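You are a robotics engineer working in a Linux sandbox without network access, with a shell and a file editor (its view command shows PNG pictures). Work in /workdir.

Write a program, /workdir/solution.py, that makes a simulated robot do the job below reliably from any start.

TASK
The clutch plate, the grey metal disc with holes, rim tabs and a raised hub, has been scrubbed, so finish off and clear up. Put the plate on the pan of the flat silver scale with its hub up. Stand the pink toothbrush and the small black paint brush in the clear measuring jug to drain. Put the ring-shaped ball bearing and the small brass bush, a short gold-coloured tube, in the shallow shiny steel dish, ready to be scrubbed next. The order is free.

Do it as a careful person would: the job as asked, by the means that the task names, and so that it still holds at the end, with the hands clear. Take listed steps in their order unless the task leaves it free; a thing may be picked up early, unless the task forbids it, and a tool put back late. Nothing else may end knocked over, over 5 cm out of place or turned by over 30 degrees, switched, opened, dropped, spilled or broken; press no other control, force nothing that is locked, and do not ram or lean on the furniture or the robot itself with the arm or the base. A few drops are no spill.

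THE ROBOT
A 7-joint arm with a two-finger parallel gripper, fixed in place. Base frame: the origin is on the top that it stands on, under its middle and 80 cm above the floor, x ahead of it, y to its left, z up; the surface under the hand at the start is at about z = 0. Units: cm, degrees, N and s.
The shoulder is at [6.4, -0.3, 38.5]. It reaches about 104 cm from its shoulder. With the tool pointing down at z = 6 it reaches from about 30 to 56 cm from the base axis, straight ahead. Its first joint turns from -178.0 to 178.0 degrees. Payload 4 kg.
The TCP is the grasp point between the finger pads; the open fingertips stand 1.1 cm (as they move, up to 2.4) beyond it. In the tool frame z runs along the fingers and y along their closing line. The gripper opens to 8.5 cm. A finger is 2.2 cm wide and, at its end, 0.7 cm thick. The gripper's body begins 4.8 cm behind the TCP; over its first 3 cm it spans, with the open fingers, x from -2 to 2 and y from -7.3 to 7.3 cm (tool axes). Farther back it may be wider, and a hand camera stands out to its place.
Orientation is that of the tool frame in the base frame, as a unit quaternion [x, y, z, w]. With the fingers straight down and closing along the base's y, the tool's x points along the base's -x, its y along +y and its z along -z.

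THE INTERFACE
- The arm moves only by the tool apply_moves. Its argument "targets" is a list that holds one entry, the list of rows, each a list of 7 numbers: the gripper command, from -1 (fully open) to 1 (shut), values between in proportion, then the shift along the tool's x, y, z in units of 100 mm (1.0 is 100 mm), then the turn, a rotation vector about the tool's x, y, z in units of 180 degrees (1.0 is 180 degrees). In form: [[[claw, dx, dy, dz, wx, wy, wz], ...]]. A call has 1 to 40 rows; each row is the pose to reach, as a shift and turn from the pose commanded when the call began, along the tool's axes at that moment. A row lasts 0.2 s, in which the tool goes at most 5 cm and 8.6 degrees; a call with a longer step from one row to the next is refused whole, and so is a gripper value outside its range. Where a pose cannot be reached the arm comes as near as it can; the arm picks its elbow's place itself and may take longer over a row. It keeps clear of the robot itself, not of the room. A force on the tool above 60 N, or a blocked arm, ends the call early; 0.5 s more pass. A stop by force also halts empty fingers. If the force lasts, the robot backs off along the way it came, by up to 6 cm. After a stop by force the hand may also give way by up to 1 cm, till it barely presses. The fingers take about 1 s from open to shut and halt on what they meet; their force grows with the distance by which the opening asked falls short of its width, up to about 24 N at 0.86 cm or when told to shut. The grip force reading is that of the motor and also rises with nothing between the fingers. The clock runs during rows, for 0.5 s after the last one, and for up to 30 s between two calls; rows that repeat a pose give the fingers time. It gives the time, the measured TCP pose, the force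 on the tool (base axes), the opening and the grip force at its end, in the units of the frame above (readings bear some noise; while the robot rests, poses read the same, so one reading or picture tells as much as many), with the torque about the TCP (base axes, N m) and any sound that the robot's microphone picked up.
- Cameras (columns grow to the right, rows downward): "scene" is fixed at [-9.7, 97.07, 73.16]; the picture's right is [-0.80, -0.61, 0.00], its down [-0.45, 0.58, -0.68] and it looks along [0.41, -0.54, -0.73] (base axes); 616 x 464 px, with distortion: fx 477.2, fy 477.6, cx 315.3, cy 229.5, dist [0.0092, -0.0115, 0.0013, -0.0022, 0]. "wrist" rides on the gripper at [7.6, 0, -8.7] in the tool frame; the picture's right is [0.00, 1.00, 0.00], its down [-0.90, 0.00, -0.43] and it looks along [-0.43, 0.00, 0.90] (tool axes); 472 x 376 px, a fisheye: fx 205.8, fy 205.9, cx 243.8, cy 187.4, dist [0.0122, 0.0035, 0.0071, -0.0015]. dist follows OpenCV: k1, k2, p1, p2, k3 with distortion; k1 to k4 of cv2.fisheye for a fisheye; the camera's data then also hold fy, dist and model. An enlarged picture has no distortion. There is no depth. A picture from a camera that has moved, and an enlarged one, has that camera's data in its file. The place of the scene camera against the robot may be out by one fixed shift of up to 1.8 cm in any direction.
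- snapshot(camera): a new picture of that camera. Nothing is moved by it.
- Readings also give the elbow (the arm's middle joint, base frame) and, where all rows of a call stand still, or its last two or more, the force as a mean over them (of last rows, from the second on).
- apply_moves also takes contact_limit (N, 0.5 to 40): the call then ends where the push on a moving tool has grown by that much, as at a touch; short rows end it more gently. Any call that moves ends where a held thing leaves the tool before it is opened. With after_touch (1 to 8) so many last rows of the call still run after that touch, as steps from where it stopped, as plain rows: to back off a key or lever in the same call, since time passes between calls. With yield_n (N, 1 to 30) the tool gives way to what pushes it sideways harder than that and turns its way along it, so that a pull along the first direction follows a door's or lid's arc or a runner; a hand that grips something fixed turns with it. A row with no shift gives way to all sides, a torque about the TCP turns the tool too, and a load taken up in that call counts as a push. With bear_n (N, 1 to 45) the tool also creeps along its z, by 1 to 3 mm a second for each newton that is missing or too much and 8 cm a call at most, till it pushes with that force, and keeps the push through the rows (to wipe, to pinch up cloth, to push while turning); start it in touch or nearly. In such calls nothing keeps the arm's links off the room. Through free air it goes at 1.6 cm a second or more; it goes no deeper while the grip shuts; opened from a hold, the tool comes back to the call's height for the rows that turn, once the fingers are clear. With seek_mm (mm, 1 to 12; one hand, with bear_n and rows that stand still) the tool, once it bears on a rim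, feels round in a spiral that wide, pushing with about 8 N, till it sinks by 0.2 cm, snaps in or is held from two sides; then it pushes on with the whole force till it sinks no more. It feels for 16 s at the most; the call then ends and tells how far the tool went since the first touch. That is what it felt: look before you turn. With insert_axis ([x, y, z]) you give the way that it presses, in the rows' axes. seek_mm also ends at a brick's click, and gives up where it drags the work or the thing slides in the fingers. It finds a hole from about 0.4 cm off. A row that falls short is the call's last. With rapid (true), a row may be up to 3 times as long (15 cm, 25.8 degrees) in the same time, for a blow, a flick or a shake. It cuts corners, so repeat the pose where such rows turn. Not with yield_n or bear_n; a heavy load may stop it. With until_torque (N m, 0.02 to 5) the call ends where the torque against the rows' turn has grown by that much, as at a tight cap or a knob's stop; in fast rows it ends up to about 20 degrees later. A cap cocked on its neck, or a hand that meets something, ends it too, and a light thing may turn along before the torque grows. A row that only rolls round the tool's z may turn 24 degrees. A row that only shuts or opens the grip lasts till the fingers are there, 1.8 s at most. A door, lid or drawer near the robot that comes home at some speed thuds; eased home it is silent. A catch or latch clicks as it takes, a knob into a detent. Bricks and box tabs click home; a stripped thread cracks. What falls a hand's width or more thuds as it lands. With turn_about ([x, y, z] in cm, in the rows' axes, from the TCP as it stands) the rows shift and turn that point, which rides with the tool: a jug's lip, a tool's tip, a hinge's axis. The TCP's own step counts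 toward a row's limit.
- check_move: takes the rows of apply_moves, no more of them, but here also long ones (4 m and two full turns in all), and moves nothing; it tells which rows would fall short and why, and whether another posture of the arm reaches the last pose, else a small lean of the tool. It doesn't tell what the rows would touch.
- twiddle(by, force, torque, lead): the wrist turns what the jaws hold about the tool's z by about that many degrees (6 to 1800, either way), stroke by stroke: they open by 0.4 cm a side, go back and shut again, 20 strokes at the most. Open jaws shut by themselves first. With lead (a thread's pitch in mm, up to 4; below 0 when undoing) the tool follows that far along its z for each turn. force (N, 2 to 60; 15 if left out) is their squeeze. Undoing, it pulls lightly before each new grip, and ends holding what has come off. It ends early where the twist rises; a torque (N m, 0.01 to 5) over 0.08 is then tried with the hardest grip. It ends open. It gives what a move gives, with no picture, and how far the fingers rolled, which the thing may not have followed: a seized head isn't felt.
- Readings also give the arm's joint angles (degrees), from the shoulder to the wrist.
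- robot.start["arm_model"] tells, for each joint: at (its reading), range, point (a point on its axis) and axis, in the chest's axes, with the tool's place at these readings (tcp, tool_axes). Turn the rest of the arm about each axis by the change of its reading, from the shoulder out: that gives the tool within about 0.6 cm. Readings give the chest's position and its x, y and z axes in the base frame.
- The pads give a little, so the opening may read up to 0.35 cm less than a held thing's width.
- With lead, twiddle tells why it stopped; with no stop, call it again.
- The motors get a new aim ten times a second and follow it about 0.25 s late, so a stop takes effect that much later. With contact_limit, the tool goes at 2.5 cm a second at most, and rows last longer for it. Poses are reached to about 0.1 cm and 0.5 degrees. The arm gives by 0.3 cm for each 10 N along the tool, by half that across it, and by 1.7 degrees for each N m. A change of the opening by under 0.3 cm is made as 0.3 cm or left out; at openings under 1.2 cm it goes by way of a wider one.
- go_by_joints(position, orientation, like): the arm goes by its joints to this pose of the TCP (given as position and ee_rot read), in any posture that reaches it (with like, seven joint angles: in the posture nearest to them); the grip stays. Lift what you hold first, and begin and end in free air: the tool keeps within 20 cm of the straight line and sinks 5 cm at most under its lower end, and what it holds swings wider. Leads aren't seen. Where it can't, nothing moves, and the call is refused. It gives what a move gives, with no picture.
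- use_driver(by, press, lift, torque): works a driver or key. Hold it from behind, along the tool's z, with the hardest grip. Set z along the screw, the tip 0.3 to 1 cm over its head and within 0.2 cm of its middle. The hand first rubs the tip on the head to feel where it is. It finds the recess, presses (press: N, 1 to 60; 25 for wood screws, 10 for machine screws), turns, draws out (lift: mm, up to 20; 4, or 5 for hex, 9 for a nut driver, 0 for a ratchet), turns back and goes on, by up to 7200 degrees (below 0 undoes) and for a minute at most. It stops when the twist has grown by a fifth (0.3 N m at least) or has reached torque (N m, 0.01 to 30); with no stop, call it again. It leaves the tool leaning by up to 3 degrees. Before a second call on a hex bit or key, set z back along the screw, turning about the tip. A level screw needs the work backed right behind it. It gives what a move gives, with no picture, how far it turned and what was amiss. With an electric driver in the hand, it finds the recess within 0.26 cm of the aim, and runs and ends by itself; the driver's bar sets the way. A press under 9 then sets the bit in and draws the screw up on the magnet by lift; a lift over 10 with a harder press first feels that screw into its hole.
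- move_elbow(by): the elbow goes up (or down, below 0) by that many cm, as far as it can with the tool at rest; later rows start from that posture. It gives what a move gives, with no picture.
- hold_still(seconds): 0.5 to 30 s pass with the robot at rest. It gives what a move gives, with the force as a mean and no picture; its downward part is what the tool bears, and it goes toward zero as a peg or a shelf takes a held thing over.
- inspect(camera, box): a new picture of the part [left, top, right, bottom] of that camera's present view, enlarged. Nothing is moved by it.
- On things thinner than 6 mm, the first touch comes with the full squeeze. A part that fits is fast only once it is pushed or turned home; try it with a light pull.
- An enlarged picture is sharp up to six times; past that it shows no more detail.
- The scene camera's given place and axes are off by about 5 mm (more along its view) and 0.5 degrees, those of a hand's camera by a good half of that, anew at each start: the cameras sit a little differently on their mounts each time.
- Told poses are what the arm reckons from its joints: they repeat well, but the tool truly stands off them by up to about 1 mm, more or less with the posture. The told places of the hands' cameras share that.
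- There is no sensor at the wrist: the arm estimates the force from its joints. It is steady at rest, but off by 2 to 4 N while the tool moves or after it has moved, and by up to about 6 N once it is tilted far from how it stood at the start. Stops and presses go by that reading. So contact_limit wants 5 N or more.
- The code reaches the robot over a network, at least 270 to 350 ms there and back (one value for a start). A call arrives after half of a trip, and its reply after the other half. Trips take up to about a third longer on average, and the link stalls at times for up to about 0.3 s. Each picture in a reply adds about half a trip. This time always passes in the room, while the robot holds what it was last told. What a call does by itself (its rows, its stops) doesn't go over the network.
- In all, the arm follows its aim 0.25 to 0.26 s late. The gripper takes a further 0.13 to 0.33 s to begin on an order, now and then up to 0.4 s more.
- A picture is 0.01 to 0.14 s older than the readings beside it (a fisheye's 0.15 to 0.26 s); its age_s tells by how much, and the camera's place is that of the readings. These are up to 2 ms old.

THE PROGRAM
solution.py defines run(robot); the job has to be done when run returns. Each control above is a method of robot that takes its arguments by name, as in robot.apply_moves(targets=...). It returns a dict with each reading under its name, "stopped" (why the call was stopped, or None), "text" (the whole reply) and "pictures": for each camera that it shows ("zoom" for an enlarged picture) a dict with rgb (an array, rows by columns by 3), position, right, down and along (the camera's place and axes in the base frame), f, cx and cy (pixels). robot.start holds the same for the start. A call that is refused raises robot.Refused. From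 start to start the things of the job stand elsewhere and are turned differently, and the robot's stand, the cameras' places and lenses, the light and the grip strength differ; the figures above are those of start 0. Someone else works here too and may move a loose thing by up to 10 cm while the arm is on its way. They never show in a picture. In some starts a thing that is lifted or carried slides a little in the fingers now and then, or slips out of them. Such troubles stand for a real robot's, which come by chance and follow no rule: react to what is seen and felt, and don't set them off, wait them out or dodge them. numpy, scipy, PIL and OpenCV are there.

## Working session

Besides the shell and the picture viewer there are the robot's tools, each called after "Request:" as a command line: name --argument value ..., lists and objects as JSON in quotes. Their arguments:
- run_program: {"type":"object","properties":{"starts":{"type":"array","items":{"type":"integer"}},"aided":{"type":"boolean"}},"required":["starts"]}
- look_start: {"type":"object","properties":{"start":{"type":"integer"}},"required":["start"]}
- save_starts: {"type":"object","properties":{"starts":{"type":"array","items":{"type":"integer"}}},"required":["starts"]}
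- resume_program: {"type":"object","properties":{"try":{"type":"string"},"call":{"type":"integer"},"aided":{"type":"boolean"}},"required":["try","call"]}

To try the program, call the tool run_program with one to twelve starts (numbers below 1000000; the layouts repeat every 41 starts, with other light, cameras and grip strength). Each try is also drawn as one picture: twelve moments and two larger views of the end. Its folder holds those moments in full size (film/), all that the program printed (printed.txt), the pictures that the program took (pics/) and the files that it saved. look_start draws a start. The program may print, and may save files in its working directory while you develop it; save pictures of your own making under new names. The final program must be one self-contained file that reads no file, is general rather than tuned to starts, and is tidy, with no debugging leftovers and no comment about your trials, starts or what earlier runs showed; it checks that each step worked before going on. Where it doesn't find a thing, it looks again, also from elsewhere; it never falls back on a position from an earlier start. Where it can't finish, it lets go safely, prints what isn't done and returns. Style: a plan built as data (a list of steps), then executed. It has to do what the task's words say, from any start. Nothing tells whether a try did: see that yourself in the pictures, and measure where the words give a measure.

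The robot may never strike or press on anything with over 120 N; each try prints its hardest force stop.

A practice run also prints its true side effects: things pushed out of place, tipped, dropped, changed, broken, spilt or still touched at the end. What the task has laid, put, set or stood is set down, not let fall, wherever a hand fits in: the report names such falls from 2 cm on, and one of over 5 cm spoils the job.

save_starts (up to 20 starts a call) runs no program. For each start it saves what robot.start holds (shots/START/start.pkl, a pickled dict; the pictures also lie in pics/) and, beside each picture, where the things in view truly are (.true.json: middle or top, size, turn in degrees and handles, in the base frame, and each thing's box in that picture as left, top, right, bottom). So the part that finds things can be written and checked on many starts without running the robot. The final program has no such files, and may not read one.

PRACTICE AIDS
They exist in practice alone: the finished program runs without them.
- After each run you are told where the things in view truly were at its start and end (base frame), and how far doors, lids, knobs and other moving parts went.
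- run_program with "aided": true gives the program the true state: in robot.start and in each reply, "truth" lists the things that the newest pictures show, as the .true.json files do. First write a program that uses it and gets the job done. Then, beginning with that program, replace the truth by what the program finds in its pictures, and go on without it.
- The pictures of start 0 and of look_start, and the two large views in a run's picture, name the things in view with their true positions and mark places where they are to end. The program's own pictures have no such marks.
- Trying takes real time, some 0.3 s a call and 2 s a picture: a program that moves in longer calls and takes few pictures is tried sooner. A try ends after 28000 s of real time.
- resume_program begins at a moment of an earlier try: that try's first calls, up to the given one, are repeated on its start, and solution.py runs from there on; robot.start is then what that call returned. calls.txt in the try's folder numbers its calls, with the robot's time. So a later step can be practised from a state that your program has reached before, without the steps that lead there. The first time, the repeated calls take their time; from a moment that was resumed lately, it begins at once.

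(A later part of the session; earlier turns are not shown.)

```bash
cd /workdir && ls -la . src && wc -l src/*.py && cat build.sh && cat src/10_head.py src/20_shapes.py src/25_solids.py
```

```text
.:
total 180
drwxr-xr-x  9 agent agent  4096 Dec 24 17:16 .
drwxr-xr-x 22 root  root   4096 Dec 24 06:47 ..
drwxr-xr-x  2 agent agent  4096 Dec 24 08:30 __pycache__
-rwxr-xr-x  1 agent agent   161 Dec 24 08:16 build.sh
-rw-r--r--  1 agent agent   676 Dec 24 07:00 dump.py
-rw-r--r--  1 agent agent  1860 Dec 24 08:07 ev.py
-rw-r--r--  1 agent agent  1021 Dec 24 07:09 geo.py
-rw-r--r--  1 agent agent  1107 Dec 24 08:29 kk.py
-rw-r--r--  1 agent agent  1375 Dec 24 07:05 lay.py
-rwxr-xr-x  1 agent agent   235 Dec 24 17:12 lg.sh
-rw-r--r--  1 agent agent   793 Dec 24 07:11 m1.py
-rw-r--r--  1 agent agent  1230 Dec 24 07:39 m2.py
-rw-r--r--  1 agent agent   698 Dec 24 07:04 mont.py
drwxr-xr-x  2 agent agent  4096 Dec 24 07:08 my
drwxr-xr-x  2 agent agent  4096 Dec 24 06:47 pics
-rw-r--r--  1 agent agent  2910 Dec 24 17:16 plan_test.py
drwxr-xr-x 29 agent agent  4096 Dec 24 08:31 runs
drwxr-xr-x 62 agent agent  4096 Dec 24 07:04 shots
-rw-r--r--  1 agent agent   390 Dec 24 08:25 show.py
-rw-r--r--  1 agent agent 60368 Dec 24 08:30 solution.py
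drwxr-xr-x  2 agent agent  4096 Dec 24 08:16 src
drwxr-xr-x  3 agent agent  4096 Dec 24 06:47 start0
-rw-r--r--  1 agent agent   176 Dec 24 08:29 sub.py
-rw-r--r--  1 agent agent  1398 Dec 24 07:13 t1.py
-rw-r--r--  1 agent agent   917 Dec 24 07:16 t2.py
-rw-r--r--  1 agent agent  2083 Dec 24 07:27 t3.py
-rw-r--r--  1 agent agent   870 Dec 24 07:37 t4.py
-rw-r--r--  1 agent agent   665 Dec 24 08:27 t5.py
-rw-r--r--  1 agent agent   545 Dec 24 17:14 t6.py
-rw-r--r--  1 agent agent   694 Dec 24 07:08 tile.py
-rw-r--r--  1 agent agent  1619 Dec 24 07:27 vis0.py

src:
total 96
drwxr-xr-x 2 agent agent  4096 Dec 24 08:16 .
drwxr-xr-x 9 agent agent  4096 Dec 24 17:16 ..
-rw-r--r-- 1 agent agent  2182 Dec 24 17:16 10_head.py
-rw-r--r-- 1 agent agent  4663 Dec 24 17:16 20_shapes.py
-rw-r--r-- 1 agent agent  2548 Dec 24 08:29 25_solids.py
-rw-r--r-- 1 agent agent  8854 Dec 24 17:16 30_vision.py
-rw-r--r-- 1 agent agent  2174 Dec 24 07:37 35_stereo.py
-rw-r--r-- 1 agent agent  7338 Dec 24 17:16 40_arm.py
-rw-r--r-- 1 agent agent  7658 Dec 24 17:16 50_planner.py
-rw-r--r-- 1 agent agent 11185 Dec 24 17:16 60_bench.py
-rw-r--r-- 1 agent agent 10476 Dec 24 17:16 70_job.py
-rw-r--r-- 1 agent agent  4324 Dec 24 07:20 collect.py
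-rw-r--r-- 1 agent agent  5542 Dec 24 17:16 dev.py
   73 src/10_head.py
   76 src/20_shapes.py
   58 src/25_solids.py
  164 src/30_vision.py
   33 src/35_stereo.py
  153 src/40_arm.py
  160 src/50_planner.py
  220 src/60_bench.py
  231 src/70_job.py
   72 src/collect.py
   89 src/dev.py
 1329 total
#!/bin/bash
cd /workdir
cat src/[0-9]*.py > solution.py
[ "$1" = final ] || cat src/dev.py >> solution.py
python3 -m py_compile solution.py && wc -l solution.py
"""Clear up after scrubbing the clutch plate.

The hand camera surveys the bench. Things are found by matching their outlines in enlarged pictures,
and the clutter round them is mapped by stereo. Each step of PLAN is then carried out as: look
closely, choose a grasp and a release that the arm reaches with room to spare, pick, carry, set
down, and look whether the thing is where it belongs.

Units are cm and degrees, in the robot's base frame. The bench top is z = 0.
"""
import itertools
from collections import Counter, namedtuple

import cv2
import numpy as np
from scipy import ndimage
from scipy.spatial import cKDTree
from scipy.spatial.transform import Rotation

AHEAD, SIDE, UP = np.eye(3)


# ------------------------------------------------------------------------------------- geometry

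def heading(yaw):
    """Level unit vector(s) at an angle from the base's x axis."""
    a = np.radians(yaw)
    return np.stack([np.cos(a), np.sin(a), np.zeros_like(a)], -1)


def bearing_of(vector):
    return np.degrees(np.arctan2(vector[..., 1], vector[..., 0]))


def about(axis, angle):
    """Rotation matrix (or one for each angle) about a unit axis."""
    return Rotation.from_rotvec(np.multiply.outer(angle, axis), degrees=True).as_matrix()


def length(vector):
    return np.linalg.norm(vector, axis=-1)


def grid(*axes):
    """All combinations of the axes' values, one to a row."""
    return np.stack(np.meshgrid(*axes, indexing="ij"), -1).reshape(-1, len(axes)).astype(float)


class Pose(namedtuple("Pose", "at axes")):
    """A rigid frame: its origin, and its axes as the columns of a matrix."""

    def place(self, points):
        return self.at + np.asarray(points) @ self.axes.T

    def then(self, other):
        return Pose(self.place(other.at), self.axes @ other.axes)

    def inverse(self):
        return Pose(-self.axes.T @ self.at, self.axes.T)

    def shifted(self, by):
        return Pose(self.at + by, self.axes)

    def raised(self, by):
        return self.shifted(by * UP)

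    @property
    def yaw(self):
        return float(bearing_of(self.axes[:, 0]))


def level(at, yaw=0.0):
    return Pose(np.array(at, float), about(UP, yaw))


# ------------------------------------------------------------------------------ the things' looks
# A look is a table of probes in the thing's own frame (origin under its middle, x along it):
# point (3), direction of the edge there (3), and weights for edge, pink and gold.

def edge(corners, z, weight=1.0):
    """Probes along a level polyline."""
    corners = np.asarray(corners, float)
    run = np.r_[0, np.cumsum(length(np.diff(corners, axis=0)))]
    marks = np.linspace(0, run[-1], max(int(run[-1] / 0.45), 12) + 1)
    ends = np.column_stack([np.interp(marks, run, c) for c in corners.T] + [np.full(len(marks), z)])
    along = np.diff(ends, axis=0)
    weights = np.tile([weight / len(along), 0, 0], (len(along), 1))
    return np.hstack([ends[:-1] + along / 2, along / length(along)[:, None], weights])


def circle(radius, x=0.0, y=0.0, arc=(0, 360)):
    return radius * heading(np.linspace(*arc, 49))[:, :2] + [x, y]


def oblong(x0, x1, half, corner=0.0):
    turns = [(x1 - corner, half - corner), (x0 + corner, half - corner),
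             (x0 + corner, corner - half), (x1 - corner, corner - half)]
    points = np.vstack([circle(corner, x, y, (90 * i, 90 * i + 90)) for i, (x, y) in enumerate(turns)])
    return np.vstack([points, points[:1]])


def mirrored(side):
    side = np.array(side, float)
    return np.vstack([side[::-1] * [1, -1], side])


def tint(corners, z, pink=0.0, gold=0.0):
    """Probes along a level polyline that ask for a colour (or, with weights below 0, for its absence)."""
    probes = edge(corners, z)
    probes[:, 6:] = probes[:, 6:7] * [0, pink, gold]
    return probes


# Each brush has the end that it will stand on at -x. The jug has its handle at +x.
TOOTHBRUSH_SIDE = [(-9.5, 0), (-9.3, 0.5), (-8.7, 0.7), (-3, 0.66), (0, 0.57), (2.5, 0.33), (3.7, 0.33), (4.6, 0.65)]
PAINT_BRUSH_SIDE = [(8.8, 0), (8.7, 0.4), (8.3, 0.8), (7.3, 1.1), (6.5, 1.15), (5, 1.0), (3, 0.75), (2.2, 0.75),
                    (1.2, 1.05), (0, 1.55), (-1.35, 1.9)]
SPOUT_SIDE = [(-7.2, 0), (-7, 0.8), (-6, 2.3), (-5, 3.7), (-3.8, 4.52)]
BRUSH_MIDDLE = 0.65
JUG_RIM, JUG_FLOOR = 14.5, 0.4
DISH_RIM, DISH_FLOOR = 4.2, 1.4
PAN = np.array([1.8, 0.0, 1.8])

# symmetry: the turn after which the look repeats (0 for a round thing); sure: the score that proves it.
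Look = namedtuple("Look", "probes symmetry sure")
LOOKS = {
    "plate": Look(np.vstack([edge(circle(0.82), 3.4, 0.25), edge(circle(1.36), 3.4, 0.15), edge(circle(5.75), 0.6, 0.15)]
                            + [edge(circle(r), 0.6, 0.15) for r in (2.8, 4.5, 5.2)]), 0, 0.45),
    "scale": Look(np.vstack([edge(oblong(-11, 11, 8.45, 2), 1.8, 0.7), edge(oblong(-9.9, -7.5, 3), 1.8, 0.2),
                             edge(circle(0.88, -8.65, -5.5), 1.8, 0.1)]), 360, 0.45),
    "dish": Look(np.vstack([edge(circle(7.45), DISH_RIM, 0.55), edge(circle(6.3), DISH_FLOOR, 0.45),
                            edge(circle(4.7), DISH_FLOOR, -0.3)]), 0, 0.45),
    "jug": Look(np.vstack([edge(circle(5.9, arc=(-130, 130)), JUG_RIM, 0.4), edge(mirrored(SPOUT_SIDE), JUG_RIM, 0.2),
                           edge(circle(4.85), JUG_FLOOR, 0.3), edge(circle(3.9), JUG_FLOOR, -0.25)]
                          + [edge([(6.2, y), (9.8, y)], 12.5, 0.05) for y in (-1.05, 1.05)]), 360, 0.35),
    "bearing": Look(np.vstack([edge(circle(r), 1.5, 0.25) for r in (2.56, 2.22, 1.47, 1.12)]
                              + [edge(circle(3.6), 1.5, -0.4)]), 0, 0.55),
    "bush": Look(np.vstack([edge(circle(0.77), 2.2, 0.25), edge(circle(0.52), 2.2, 0.25),
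                            tint(circle(0.65), 2.2, gold=0.5), tint(circle(2.2), 2.2, gold=-0.5)]), 0, 0.5),
    "lying bush": Look(np.vstack([edge(oblong(-1.1, 1.1, 0.8), 0.9, 0.5), tint(oblong(-0.8, 0.8, 0.35), 1.4, gold=0.5),
                                  tint(oblong(-2.2, 2.2, 1.9), 0.9, gold=-0.5)]), 180, 0.5),
    "toothbrush": Look(np.vstack([edge(mirrored(TOOTHBRUSH_SIDE), 0.6, 0.5), tint([(-9, 0), (4.4, 0)], 0.6, pink=0.35),
                                  tint([(-9.3, 0), (-8.5, 0)], 0.6, pink=0.15), tint([(-9.9, 0), (-11, 0)], 0.6, pink=-0.2),
                                  tint(oblong(-10.5, 4.5, 1.6), 0.6, pink=-0.5)]), 360, 0.7),
    "paint brush": Look(np.vstack([edge(mirrored(PAINT_BRUSH_SIDE), 0.7, 0.45), edge(circle(0.32, 7.9), 1.1, 0.1)]
                                  + [edge([(x, -1.8), (x, 1.8)], 1.1, 0.1) for x in (-1.35, -4.35)]
                                  + [edge([(-1.4, y), (-8.6, 1.03 * y)], 0.7, 0.08) for y in (-2, 2)]
                                  + [edge([(-5, y), (-8.4, y)], 1.1, 0.03) for y in (-1.2, 0, 1.2)]), 360, 0.4),
}
FORMS = {"bush": ("bush", "lying bush")}


# ------------------------------------------------------------------- solids, as clouds of points

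def block(x0, x1, y0, y1, z0, z1, spacing=0.7):
    """Points on the faces of a box."""
    low, high = np.array([x0, y0, z0]), np.array([x1, y1, z1])
    points = grid(*[np.linspace(a, b, int((b - a) / spacing) + 2) for a, b in zip(low, high)])
    return points[((points == low) | (points == high)).any(1)]


def cone(r0, z0, r1, z1, spacing=0.5):
    """Points on the surface that a line sweeps round the z axis."""
    rings = np.linspace([r0, z0], [r1, z1], int(np.hypot(r1 - r0, z1 - z0) / spacing) + 2)
    return np.vstack([r * heading(np.linspace(0, 360, int(2 * np.pi * r / spacing) + 4)) + z * UP for r, z in rings])


SOLIDS = {
    "plate": [cone(6.15, 0, 1.7, 1, 0.8), cone(1.7, 1, 1.37, 3.4)],
    "scale": [block(-11, 11, -8.5, 8.5, 0, PAN[2])],
    "dish": [cone(6.3, DISH_FLOOR, 7.3, DISH_RIM)],
    "jug": [cone(4.8, JUG_FLOOR, 5.8, JUG_RIM), block(6, 10.2, -1.1, 1.1, 3, 13), block(-7.2, -6, -1.5, 1.5, 12, JUG_RIM)],
    "bearing": [cone(2.6, 0, 2.6, 1.5)],
    "bush": [cone(0.8, 0, 0.8, 2.2)],
    "lying bush": [block(-1.1, 1.1, -0.8, 0.8, 0, 1.6)],
    "toothbrush": [block(-9.5, 4.7, -0.7, 0.7, 0, 1), block(4.7, 9.5, -0.8, 0.8, 0, 1.5)],
    "paint brush": [block(-8.8, 0, -2.05, 2.05, 0, 1.3), block(0, 8.8, -1.15, 1.15, 0, 1.3)],
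}
STAND = block(-10, 11.7, -21.3, 21.3, 0, 10.3, 1.2)
FULL_GAP = 8.5
PAD_HALF_WIDTH = 1.12


def solid(form):
    return np.vstack(SOLIDS[form])


def fingertip(gap):
    """How far the fingertips stand beyond the TCP: the fingers swing on links."""
    return np.sqrt(5.7 ** 2 - (gap / 2 - 0.51) ** 2) - 3.2


def gripper(gap):
    """The convex parts of the fingers and the palm, in the tool frame."""
    tip, inner = fingertip(gap), gap / 2
    finger = [block(-PAD_HALF_WIDTH, PAD_HALF_WIDTH, inner, inner + 0.75, tip - 1.5, tip),
              block(-PAD_HALF_WIDTH, PAD_HALF_WIDTH, inner, inner + 1.35, tip - 3.8, tip - 1.5),
              block(-1.8, 1.8, inner - 0.2, inner + 3.2, -4.6, tip - 3.8, 1.0)]
    reach = 6.1 + 0.15 * gap
    return finger + [part * [1, -1, 1] for part in finger] + [block(-1.95, 1.95, -reach, reach, -9.5, -4.6, 1.3)]


WRIST_AND_CAMERA = np.vstack([cone(4.3, -9.7, 4.3, -25, 2), cone(6.5, -25, 6.5, -37, 2.5), block(-5.3, -3.3, -2, 2, -12.1, -8.3, 1.5),
                              block(3.7, 9.9, -1.4, 1.4, -12.7, -8.4, 1.5), block(3.7, 7.7, -4.7, 4.7, -17, -13.4, 1.8)])


def hand(gap):
    return np.vstack(gripper(gap) + [WRIST_AND_CAMERA])
```

```bash
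cd /workdir && cat src/30_vision.py src/35_stereo.py src/40_arm.py
```

```text
# --------------------------------------------------------------------------------------- vision

FINEST = 0.045  # cm to a pixel: the looks are not exact enough for finer detail


def lookup(image, pixels):
    """Values of an image at an array (rows, columns, 2) of pixel places; 0 outside it."""
    pixels = pixels.astype(np.float32)
    parts = [cv2.remap(image, pixels[i:i + 30000], None, cv2.INTER_LINEAR) for i in range(0, len(pixels), 30000)]
    return np.concatenate(parts).reshape(*pixels.shape[:2], -1)


def camera_of(picture):
    return Pose(np.array(picture["position"], float), np.column_stack([picture[k] for k in ("right", "down", "along")]))


class View:
    """An enlarged picture, redrawn as it falls on the bench top, so that level circles stay circles.

    Its cues are the edge direction (cosine and sine of twice the angle), pink and gold. Blockers are
    convex clouds of points that hide what is behind them. With a frame, all is reckoned in that frame.
    """

    def __init__(self, picture, blockers, frame=level([0, 0, 0])):
        camera = frame.inverse().then(camera_of(picture))
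        self.eye = camera.at
        rows, columns = picture["rgb"].shape[:2]
        lens = np.array([[picture["f"], 0, picture["cx"]], [0, picture["f"], picture["cy"]], [0, 0, 1]]) @ camera.axes.T
        to_ray = np.linalg.inv(lens).T
        rays = np.c_[np.vstack([grid([0, columns], [0, rows]), [columns / 2, rows / 2]]), np.ones(5)] @ to_ray
        depth = self.eye[2] / np.maximum(-rays[:, 2], 1e-3)
        pixel = min(depth[4], 3 * self.eye[2]) / picture["f"]
        self.step = float(max(pixel, FINEST))
        span = rays[:, :2] * depth[:, None]
        middle = span[4] * pixel * picture["f"] / depth[4]
        span = self.eye[:2] + np.clip(span, middle - 450 * self.step, middle + 450 * self.step)
        self.corner = span.min(0)
        size = tuple(np.ceil(np.ptp(span, axis=0) / self.step).astype(int) + 1)
        to_picture = lens @ np.column_stack([[self.step, 0, 0], [0, self.step, 0], np.r_[self.corner, 0] - self.eye])

        def flatten(image, border):
            flags = cv2.INTER_LINEAR | cv2.WARP_INVERSE_MAP
            return cv2.warpPerspective(image.astype(np.float32), to_picture, size, flags=flags, borderMode=border)

        rays = np.c_[grid(range(rows), range(columns))[:, ::-1], np.ones(rows * columns)] @ to_ray
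        free = (rays[:, 2] < -0.2 * length(rays)).reshape(rows, columns).astype(np.uint8)
        for points in blockers:
            spots = (frame.inverse().place(points) - self.eye) @ lens.T
            spots = spots[spots[:, 2] > 1]
            if len(spots):
                cv2.fillConvexPoly(free, cv2.convexHull((spots[:, :2] / spots[:, 2:]).astype(np.int32)), 0)
        seen = cv2.erode(flatten(free, cv2.BORDER_CONSTANT), np.ones((7, 7))) > 0.99
        self.seen = seen.astype(np.float32)
        rgb = cv2.GaussianBlur(picture["rgb"].astype(np.float32), (0, 0), 0.5 * (self.step / pixel - 1) + 0.1)
        light = cv2.GaussianBlur(np.log(flatten(rgb, cv2.BORDER_REPLICATE) + 12), (0, 0), 0.8)
        self.grey = light.mean(2)
        self.cues = np.zeros((*seen.shape, 4), np.float32)
        if seen.any():
            self.cues[seen] = np.dstack([*self.edges(light, seen), *self.colours(light, seen)])[seen]

    @staticmethod
    def edges(light, seen):
        dx, dy = cv2.Sobel(light, -1, 1, 0), cv2.Sobel(light, -1, 0, 1)
        cosine, sine, power = (cv2.GaussianBlur(part.sum(2), (0, 0), 0.8)
                               for part in (dy * dy - dx * dx, -2 * dx * dy, dx * dx + dy * dy))
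        power += 5 * np.median(power[seen]) + 1e-6
        return cosine / power, sine / power

    @staticmethod
    def colours(light, seen):
        red, yellow = light[..., 0] - light[..., 1], light[..., 1] - light[..., 2]
        red, yellow = red - np.median(red[seen]), yellow - np.median(yellow[seen])
        pink = (red - np.maximum(yellow, 0) - 0.15) / 0.2
        gold = np.minimum((yellow - 0.12) / 0.2, red / 0.1)
        return np.clip(pink, 0, 1), np.clip(gold, 0, 1)

    def pixels(self, points):
        spread = self.eye[2] / np.maximum(self.eye[2] - points[..., 2:], 1e-3)
        return (self.eye[:2] + (points[..., :2] - self.eye[:2]) * spread - self.corner) / self.step

    def match(self, probes, origins, axes):
        """For many poses of a look: the summed answer of its probes, and the share of them in view."""
        points = origins[:, None] + probes[:, :3] @ axes.transpose(0, 2, 1)
        pixels = self.pixels(points)
        dx, dy = np.moveaxis(self.pixels(points + 0.1 * probes[:, 3:6] @ axes.transpose(0, 2, 1)) - pixels, -1, 0)
        cues = lookup(self.cues, pixels)
        aligned = (cues[..., 0] * (dx * dx - dy * dy) + cues[..., 1] * 2 * dx * dy) / (dx * dx + dy * dy + 1e-9)
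        weight = np.maximum(probes[:, 6:].sum(1), 0)
        return (aligned @ probes[:, 6] + cues[..., 2] @ probes[:, 7] + cues[..., 3] @ probes[:, 8],
                lookup(self.seen, pixels)[..., 0] @ weight)


def score(views, probes, origins, axes):
    """How well poses of a look fit the views: about 0 for nothing there, up to 1, and less if partly hidden."""
    answer, share = np.sum([view.match(probes, origins, axes) for view in views], axis=0)
    return answer / np.maximum(share, np.sqrt(share + 0.01))


def refine(views, probes, poses_of, guess, steps):
    """Climb to the best pose near a guess. poses_of turns rows of parameters into origins and axes."""
    best, steps = np.array(guess, float), np.array(steps, float)
    offsets = grid(*[[0, -1, 1] if step else [0] for step in steps])
    shrunk = 0
    for _ in range(30):
        tries = best + offsets * steps / 2 ** shrunk
        scores = score(views, probes, *poses_of(tries))
        best = tries[scores.argmax()]
        shrunk += scores.argmax() == 0
        if shrunk > 3:
            break
    return float(scores.max()), best


def lying(rows):
    """Poses of a thing on a level surface, from rows of x, y, z and yaw."""
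    return rows[:, :3], about(UP, rows[:, 3])


def rough_scores(views, look, centre, radius, floor, step, yaws):
    """The best score and yaw of a look at each place of a square grid, with the views laid over one another."""
    pad = int(length(look.probes[:, :2]).max() / step) + 2
    marks = np.arange(-int(radius / step) - pad, int(radius / step) + pad + 1) * step
    places = np.dstack(np.meshgrid(marks + centre[0], marks + centre[1]))
    soft = [cv2.GaussianBlur(view.cues, (0, 0), 0.5 * step / view.step) for view in views]
    layers = {}
    for z in np.unique(look.probes[:, 2]):
        points = np.dstack([places, np.full(places.shape[:2], z + floor)])
        pixels = [view.pixels(points) for view in views]
        count = sum(lookup(view.seen, at) for view, at in zip(views, pixels))
        layers[z] = sum(lookup(cues, at) for cues, at in zip(soft, pixels)) / np.maximum(count, 1)
    best = np.full((len(marks) - 2 * pad,) * 2, -1.0)
    best_yaw = np.zeros_like(best)
    for yaw in np.arange(*yaws, min(120 / pad, 15)) if look.symmetry else [0]:
        total = 0
        for z, layer in layers.items():
            probes = look.probes[look.probes[:, 2] == z]
            x, y = np.round((probes[:, :3] @ about(UP, yaw).T)[:, :2] / step).astype(int).T + pad
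            twice = heading(2 * (bearing_of(probes[:, 3:6]) + yaw))[:, :2]
            stamp = np.zeros((2 * pad + 1, 2 * pad + 1, 4), np.float32)
            np.add.at(stamp, (y, x), np.hstack([twice * probes[:, 6:7], probes[:, 7:]]))
            total = total + cv2.matchTemplate(layer, stamp, cv2.TM_CCORR)
        best_yaw[total > best] = yaw
        best = np.maximum(best, total)
    return places[pad:-pad, pad:-pad], best, best_yaw


Match = namedtuple("Match", "form pose score")


def search(views, form, centre, radius, floor=0.0, step=0.2, count=4, yaws=(0, 360)):
    """The best matches of a look on a level surface round a centre, best first."""
    look = LOOKS[form]
    places, rough, best_yaws = rough_scores(views, look, centre, radius, floor, step, yaws)
    peaks = np.argwhere(rough == ndimage.maximum_filter(rough, int(3 / step)))
    matches = []
    for row, column in peaks[np.argsort(-rough[tuple(peaks.T)])[:count]]:
        guess = np.r_[places[row, column], floor, best_yaws[row, column]]
        showing = [view for view in views if view.match(look.probes, *lying(guess[None]))[1][0] > 0.02]
        if showing:
            value, best = max((refine(showing, look.probes, lying, guess + [0, 0, 0, flip], [step, step, 0, look.symmetry / 180])
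                               for flip in np.arange(0, np.ptp(yaws) * (look.symmetry > 0) + 1, 180)[:2]), key=lambda fit: fit[0])
            matches.append(Match(form, level(best[:3], best[3]), value))
    return sorted(matches, key=lambda match: -match.score)

def texture(views, places):
    """The fine grain of the bench as one camera place's views show it, and where they show it."""
    total, count = 0, 0
    for view in views:
        grain = cv2.GaussianBlur(view.grey, (0, 0), 0.1 / view.step) - cv2.GaussianBlur(view.grey, (0, 0), 0.8 / view.step)
        grain /= np.sqrt(cv2.GaussianBlur(grain * grain, (0, 0), 1.0 / view.step)) + 0.004
        pixels = view.pixels(places)
        total = total + lookup(grain * view.seen, pixels)[..., 0]
        count = count + lookup(view.seen, pixels)[..., 0]
    return np.clip(128 + 50 * total / np.maximum(count, 1), 0, 255).astype(np.uint8), count > 0.99


def stereo(first, second, step=0.15, tallest=27.0):
    """Points of the surfaces that two sets of views show, taken from two places at the same height."""
    eye = first[0].eye
    baseline = (second[0].eye - eye) * [1, 1, 0]
    base = length(baseline)
    across, along = np.meshgrid(np.arange(-65, 65, step), np.arange(-60, 60, step))
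    places = level(eye * [1, 1, 0], bearing_of(baseline)).place(np.dstack([across, along, 0 * along]))
    (left, in_left), (right, in_right) = texture(first, places), texture(second, places)
    most = int(base * tallest / (eye[2] - tallest) / step) // 16 * 16 + 32
    matcher = cv2.StereoSGBM_create(minDisparity=-16, numDisparities=most, blockSize=9, P1=600, P2=6000, disp12MaxDiff=1,
                                    uniquenessRatio=12, speckleWindowSize=200, speckleRange=1, preFilterCap=31)
    shift = matcher.compute(left, right).astype(np.float32) / 16
    back = np.dstack(np.meshgrid(np.arange(left.shape[1]), np.arange(left.shape[0]))) - shift[..., None] * [1, 0]
    a, b = left.astype(np.float32) - 128, lookup(right, back)[..., 0].astype(np.float32) - 128
    agree = cv2.blur(a * b, (15, 15)) / np.sqrt(cv2.blur(a * a, (15, 15)) * cv2.blur(b * b, (15, 15)) + 1)
    both = in_left & (lookup(in_right.astype(np.uint8), back)[..., 0] > 0)
    good = (shift > -16) & (agree > 0.6) & (cv2.erode(both.astype(np.uint8), np.ones((9, 9))) > 0)
    share = shift[good] * step / (base + shift[good] * step)
    return places[good] + (eye - places[good]) * share[:, None]



# -------------------------------------------------------------------------------------- the arm

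SHOULDER = np.array([6.0, 0.0, 38.5])
UPPER_ARM, FOREARM, WRIST_TO_TCP = 42.08, 31.44, 30.95
NEAREST_WRIST, FARTHEST_WRIST = 27.0, 71.8


class Setback(Exception):
    """A step did not go as planned."""


def pointing(yaw, tilt):
    """Tool axes with the camera's side facing yaw, and the fingers tipped toward it from straight down."""
    return about(UP, yaw) @ about(SIDE, -tilt) @ np.diag([1.0, -1.0, -1.0])


def to_polar(tool):
    """A tool pose as azimuth, radius and height about the shoulder, swing from straight down (2), and spin."""
    out = tool.at - SHOULDER
    axes = about(UP, -bearing_of(out)) @ tool.axes
    swing = np.cross(-UP, axes[:, 2])
    swing *= np.degrees(np.arctan2(length(swing), -axes[2, 2])) / max(length(swing), 1e-9)
    spin = bearing_of(about(swing, -1) @ axes[:, 0])
    return np.array([bearing_of(out), length(out[:2]), tool.at[2], swing[0], swing[1], spin])


def from_polar(azimuth, radius, height, swing_x, swing_y, spin):
    return Pose(SHOULDER * [1, 1, 0] + radius * heading(azimuth) + height * UP,
                about(UP, azimuth) @ about([swing_x, swing_y, 0], 1) @ pointing(spin, 0))


def wrist_from_shoulder(tool):
    return tool.at - WRIST_TO_TCP * tool.axes[:, 2] - SHOULDER


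def strain(tool):
    """How awkward a tool pose is for the arm with its elbow up; infinite where it is out of reach."""
    out = wrist_from_shoulder(tool)
    span = length(out)
    if not NEAREST_WRIST <= span <= FARTHEST_WRIST or length(out[:2]) < 22:
        return np.inf
    slope = np.arcsin(out[2] / span) - np.arccos((FOREARM ** 2 + span ** 2 - UPPER_ARM ** 2) / (2 * FOREARM * span))
    forearm = np.cos(slope) * heading(bearing_of(out)) + np.sin(slope) * UP
    spin = to_polar(tool)[5]
    if forearm @ tool.axes[:, 2] < -0.3 or abs(spin) > 150:
        return np.inf
    return 0.4 * (spin / 90) ** 2 + 0.1 * max(0, span - 69) ** 2 + 0.04 * max(0, 32 - span) ** 2


def within_reach(tool):
    """The pose, moved level toward or away from the shoulder as far as the arm needs."""
    out = wrist_from_shoulder(tool)
    least, most = np.sqrt(np.maximum(np.array([NEAREST_WRIST, FARTHEST_WRIST]) ** 2 - out[2] ** 2, 22 ** 2))
    return tool.shifted((np.clip(length(out[:2]), least, most) - length(out[:2])) * heading(bearing_of(out)))


def line(first, last, stride):
    """Poses along the straight way from one to another, without the first."""
    turn = Rotation.from_matrix(first.axes.T @ last.axes).as_rotvec(degrees=True)
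    count = int(max(length(last.at - first.at) / stride, length(turn) / 8)) + 1
    return [Pose(first.at + (last.at - first.at) * part, first.axes @ about(turn, part))
            for part in np.arange(1, count + 1) / count]


def arc(first, last):
    """Poses along the way round the shoulder from one to another, without the first."""
    start, change = to_polar(first), to_polar(last) - to_polar(first)
    way = np.hypot(np.radians(change[0]) * (start[1] + max(change[1], 0)), length(change[1:3]))
    count = int(max(way / 3.4, (abs(change[0] + change[5]) + length(change[3:5])) / 7)) + 1
    return [within_reach(from_polar(*start + change * k / count)) for k in range(1, count)] + [last]


class Arm:
    """The robot's arm, gripper and hand camera."""

    def __init__(self, robot):
        self.robot = robot
        self.read(robot.start)
        self.claw = -1.0
        self.lens = robot.start["pictures"]["wrist"]
        self.mount = self.tool.inverse().then(camera_of(self.lens))

    def read(self, reply):
        self.tool = Pose(np.array(reply["position"], float), Rotation.from_quat(reply["ee_rot"]).as_matrix())
        self.gap = reply["finger_gap"]
        return reply.get("stopped")

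    def rows(self, poses):
        rows, last = [], np.zeros(3)
        for pose in poses:
            step = self.tool.inverse().then(pose)
            turn = Rotation.from_matrix(step.axes).as_rotvec() / np.pi
            last = min(turn, turn - 2 * turn / max(length(turn), 1e-9), key=lambda same: length(same - last) + (length(same) > 1.99))
            rows.append([self.claw, *(step.at / 10).tolist(), *last.tolist()])
        return [rows]

    def reaches(self, poses):
        sample = poses[::-1][::len(poses) // 40 + 1][::-1]
        return "every row is in reach" in self.robot.check_move(targets=self.rows(sample))["text"]

    def follow(self, poses, stride=4.0, **options):
        """Go through the poses. Returns why the arm stopped early, or None."""
        steps = [step for a, b in zip([self.tool, *poses], poses) for step in line(a, b, stride)]
        for part in np.array_split(np.arange(len(steps)), len(steps) // 22 + 1):
            leg = line(self.tool, steps[part[0]], 4.5) + [steps[i] for i in part[1:]]
            stopped = self.read(self.robot.apply_moves(targets=self.rows(leg + leg[-1:] * 2), **options))
            if stopped:
                return stopped
        return None

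    def go(self, poses, stride=4.0):
        stopped = self.follow(poses, stride)
        if stopped or length(self.tool.at - poses[-1].at) > 1:
            raise Setback(f"the arm stopped short ({stopped})")

    def lower(self, pose):
        """Go down to a pose, gently at last, and stop at a touch. Returns how far above the pose it ended."""
        stopped = self.follow([pose.raised(2)], 0.5, contact_limit=10) if self.tool.at[2] > pose.at[2] + 3 else None
        if not stopped:
            self.follow([pose], 0.25, contact_limit=7)
        return self.tool.at[2] - pose.at[2]

    def settle(self):
        self.read(self.robot.hold_still(seconds=1))

    def set_gap(self, gap):
        self.claw = float(np.clip(1 - 2 * gap / FULL_GAP, -1, 1))
        self.read(self.robot.apply_moves(targets=[[[self.claw, 0, 0, 0, 0, 0, 0]] * 4]))

    def under_camera(self, azimuth, radius, height, tilt):
        """The tool pose that puts the camera at a place about the shoulder."""
        axes = pointing(azimuth, tilt)
        return within_reach(Pose(SHOULDER * [1, 1, 0] + radius * heading(azimuth) + height * UP - axes @ self.mount.at, axes))

    def box_round(self, points):
        """The part of the hand camera's fisheye picture in which points lie."""
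        x, y, z = self.tool.then(self.mount).inverse().place(points).T
        angle = np.minimum(np.arctan2(np.hypot(x, y), z), 1.3)
        radius = angle * np.polyval([*self.lens["dist"][::-1], 1], angle ** 2) / np.maximum(np.hypot(x, y), 1e-9)
        spots = np.column_stack([x, y]) * radius[:, None] * self.lens["f"] + [self.lens["cx"], self.lens["cy"]]
        return np.clip([spots.min(0), spots.max(0)], 10, np.array(self.lens["rgb"].shape[1::-1]) - 10).ravel()

    def pictures(self, box, tile):
        """Enlarged pictures that cover a box of the hand camera's view, each at most tile pixels of it wide."""
        low, size = np.array(box[:2]), np.subtract(box[2:], box[:2])
        if size.min() < 20:
            return []
        counts = np.ceil(size / tile)
        corners = low + grid(range(int(counts[0])), range(int(counts[1]))) * size / counts
        boxes = np.hstack([corners - 5, corners + size / counts + 5]).astype(int).tolist()
        return [self.robot.inspect(camera="wrist", box=box)["pictures"]["zoom"] for box in boxes]
```

```bash
cd /workdir && cat src/50_planner.py
```

```text
# ------------------------------------------------------------------------------------- planning

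# point: where the tool's middle line passes through the thing; lowest: the height of the pads' lowest corner;
# facing: the turn of the camera's side; skews: turns from that which the closing fingers put right.
Hold = namedtuple("Hold", "point width lowest facing tilts skews")
ANY_TURN = range(0, 360, 15)
FLAT_TILTS = (0, 10, 18, 26, 33, 40, -12, -24)
SKEWS = (0, 15, -15, 30, -30)

# The holds by which a thing can be put where it belongs.
HOLDS = {
    "plate": [Hold((0, 0, 2.4), 3.1, 0.9, 0, FLAT_TILTS, ANY_TURN)],
    "bearing": [Hold((0, 0, 1.4), 5.2, 0.05, 0, FLAT_TILTS, ANY_TURN)],
    "bush": [Hold((0, 0, 1.4), 1.6, 0.05, 0, FLAT_TILTS, ANY_TURN)],
    "lying bush": [Hold((0, 0, 1.0), 1.6, 0.05, 0, FLAT_TILTS, (0, 180)), Hold((0, 0, 1.0), 2.2, 0.05, 90, FLAT_TILTS, (0, 180))],
    "toothbrush": [Hold((7.0, 0, 1.0), 1.5, 0.05, 180, (30, 20, 40), (0,))],
    "paint brush": [Hold((6.4, 0, 1.0), 2.3, 0.05, 180, (30, 20, 40), (0,))],
}
# Further holds, good only for moving a thing to a handier place.
SPARE_HOLDS = {
    "toothbrush": [Hold((x, 0, 0.8), 1.4, 0.05, facing, FLAT_TILTS, SKEWS) for x in (7, -1, -5) for facing in (0, 180)],
    "paint brush": [Hold((x, 0, 1.0), width, 0.05, facing, FLAT_TILTS, SKEWS)
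                    for x, width in ((6.4, 2.3), (-2.8, 4.0)) for facing in (0, 180)],
}
OPENING_TO_PICK, OPENING_TO_LEAVE = 2.4, 1.3
LOOKING_HEIGHT = 10.0
LEAST_ROOM, AMPLE_ROOM = 0.6, 2.5

# at_pick and in_hand: the tool's pose in the thing's frame, before and after the fingers close.
Grasp = namedtuple("Grasp", "cost width at_pick in_hand")
# A pose for the thing, and how far above it the thing is brought before it is lowered.
Goal = namedtuple("Goal", "cost pose approach")


def tool_in_thing(hold, tilt, skew=0):
    axes = pointing(hold.facing + skew, tilt)
    tip_height = hold.lowest + PAD_HALF_WIDTH * abs(axes[2, 0])
    return Pose(hold.point + axes[:, 2] * ((tip_height - hold.point[2]) / axes[2, 2] - fingertip(hold.width - 0.3)), axes)


class Room:
    """The free space round the obstacles that rise above a floor."""

    def __init__(self, points, floor=0.0):
        self.tree = cKDTree(points[points[:, 2] > floor + 0.1])

    def left(self, points, poses):
        """The least distance, up to AMPLE_ROOM, that a cloud of points keeps from the obstacles at the poses."""
        placed = np.vstack([pose.place(points) for pose in poses])
        return min(self.tree.query(placed, distance_upper_bound=AMPLE_ROOM)[0].min(), AMPLE_ROOM)

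    def cramp(self, points, poses):
        """A cost that grows as the room shrinks."""
        room = self.left(points, poses)
        return (AMPLE_ROOM - room) ** 2 if room >= LEAST_ROOM else np.inf


def cheapest(options, extra_cost):
    """Of (cost, option) pairs, the cheapest once a slow extra cost is added, as (cost, option)."""
    best = np.inf, None
    for cost, option in sorted(options, key=lambda pair: pair[0]):
        if cost >= best[0]:
            break
        best = min(best, (cost + extra_cost(option), option), key=lambda pair: pair[0])
    return best


def grasps(match, holds, room):
    """For each hold and tilt, the best grasp that is free and in reach; the best of all first."""
    found = []
    for hold in holds:
        fingers = hand(hold.width + OPENING_TO_PICK)
        for tilt in hold.tilts:
            options = []
            for skew in hold.skews:
                tool = match.pose.then(tool_in_thing(hold, tilt, skew))
                cost = max(strain(tool), strain(tool.raised(LOOKING_HEIGHT))) + (hold.skews is SKEWS) * (skew / 25) ** 2
                options.append((cost + ((tilt - hold.tilts[0]) / 25) ** 2, tool))
            cost, tool = cheapest(options, lambda tool: room.cramp(fingers, [tool, tool.raised(4), tool.raised(LOOKING_HEIGHT)]))
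            if tool:
                found.append(Grasp(cost, hold.width, match.pose.inverse().then(tool), tool_in_thing(hold, tilt)))
    return sorted(found, key=lambda grasp: grasp.cost)


def release(form, grasp, goals, room, start):
    """The best of the goals for a thing held so, by a hand that comes from a start pose, as (cost, goal)."""
    spin = to_polar(start)[5]
    fingers, thing = hand(grasp.width + OPENING_TO_LEAVE), solid(form)
    options = []
    for goal in goals:
        tool = goal.pose.then(grasp.in_hand)
        cost = max(strain(tool), strain(tool.raised(goal.approach)))
        if cost < np.inf:
            options.append((goal.cost + cost + ((to_polar(tool)[5] - spin) / 100) ** 2, goal))

    def cramp(goal):
        way = [goal.pose.raised(height) for height in np.arange(0, goal.approach, 2)]
        cost = room.cramp(thing, way)
        return cost + room.cramp(fingers, [pose.then(grasp.in_hand) for pose in way[:3]]) if cost < np.inf else cost

    return cheapest(options, cramp)


def routes(first, last, points, room):
    """Ways between two tool poses on which a cloud of points keeps clear of things and bench, the lowest first."""
    ends = [first, last]
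    margin = min(room.left(points, ends), 1.8, *(pose.place(points)[:, 2].min() for pose in ends)) - 0.4
    for height in min(first.at[2], last.at[2]) + np.array([0, 1.5, 3, 4.5, 7, 10, 14, 18, 22, 26, 30, 35]):
        up, over = (within_reach(pose.raised(max(0, height - pose.at[2]))) for pose in ends)
        way = line(first, up, 3.4) + arc(up, over) + line(over, last, 3.4)
        if min(room.left(points, way), *(pose.place(points)[:, 2].min() for pose in way)) >= margin:
            yield way


def any_way_round(cost, at, approach):
    return [Goal(cost, level(at, yaw), approach) for yaw in ANY_TURN]


def on_the_pan(scale, form):
    return any_way_round(0, scale.place(PAN), 2.0)


def at_the_side_of(dish, form):
    outward = bearing_of(dish.at - SHOULDER)
    return [goal for turn in range(0, 360, 45) for goal in any_way_round(
        2 * abs(heading(turn)[1]), dish.at + 3.2 * heading(outward + turn) + DISH_FLOOR * UP, DISH_RIM - DISH_FLOOR + 1.5)]


def amid(dish, form):
    places = [(0, 0), *itertools.product((1.1, 2.0), range(0, 360, 45))]
    return [goal for radius, turn in places for goal in any_way_round(
        radius / 5, dish.at + radius * heading(turn) + DISH_FLOOR * UP, DISH_RIM - DISH_FLOOR + 1.5)]


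def leaning_in(jug, form):
    """A brush with its foot on the jug's floor, best leaning well and with its top just short of the rim."""
    feet = [radius * heading(turn) for radius, step in ((0.8, 90), (1.6, 30), (2.4, 20), (3.1, 20)) for turn in range(0, 360, step)]
    end = np.array([solid(form)[:, 0].min(), 0, BRUSH_MIDDLE])
    goals = []
    for yaw, lean in itertools.product(range(0, 360, 30), (5, 13, 21)):
        axes = about(UP, yaw) @ about(SIDE, lean - 90)
        origin = jug.at + (JUG_FLOOR + 0.25 + BRUSH_MIDDLE * axes[2, 2]) * UP - axes @ end
        for foot in feet:
            top = length(foot + (JUG_RIM - JUG_FLOOR) * np.tan(np.radians(lean)) * heading(yaw))
            if top < 4.2:
                goals.append(Goal((21 - lean) / 30 + (4.2 - top) / 5, Pose(origin + foot, axes), JUG_RIM + 2))
    return goals


def handy_on_the_bench(places, form):
    """A thing lying at one of some places, with a brush's foot away from the robot."""
    goals = []
    for at, yaw in itertools.product(places, ANY_TURN):
        out = (at - SHOULDER) * [1, 1, 0]
        turned = 1 + heading(yaw) @ out / length(out) if form in SPARE_HOLDS else 0
        if turned < 0.6:
            goals.append(Goal(2 * turned + ((length(out) - 54) / 8) ** 2, level(at, yaw), 2.5))
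    return goals
```

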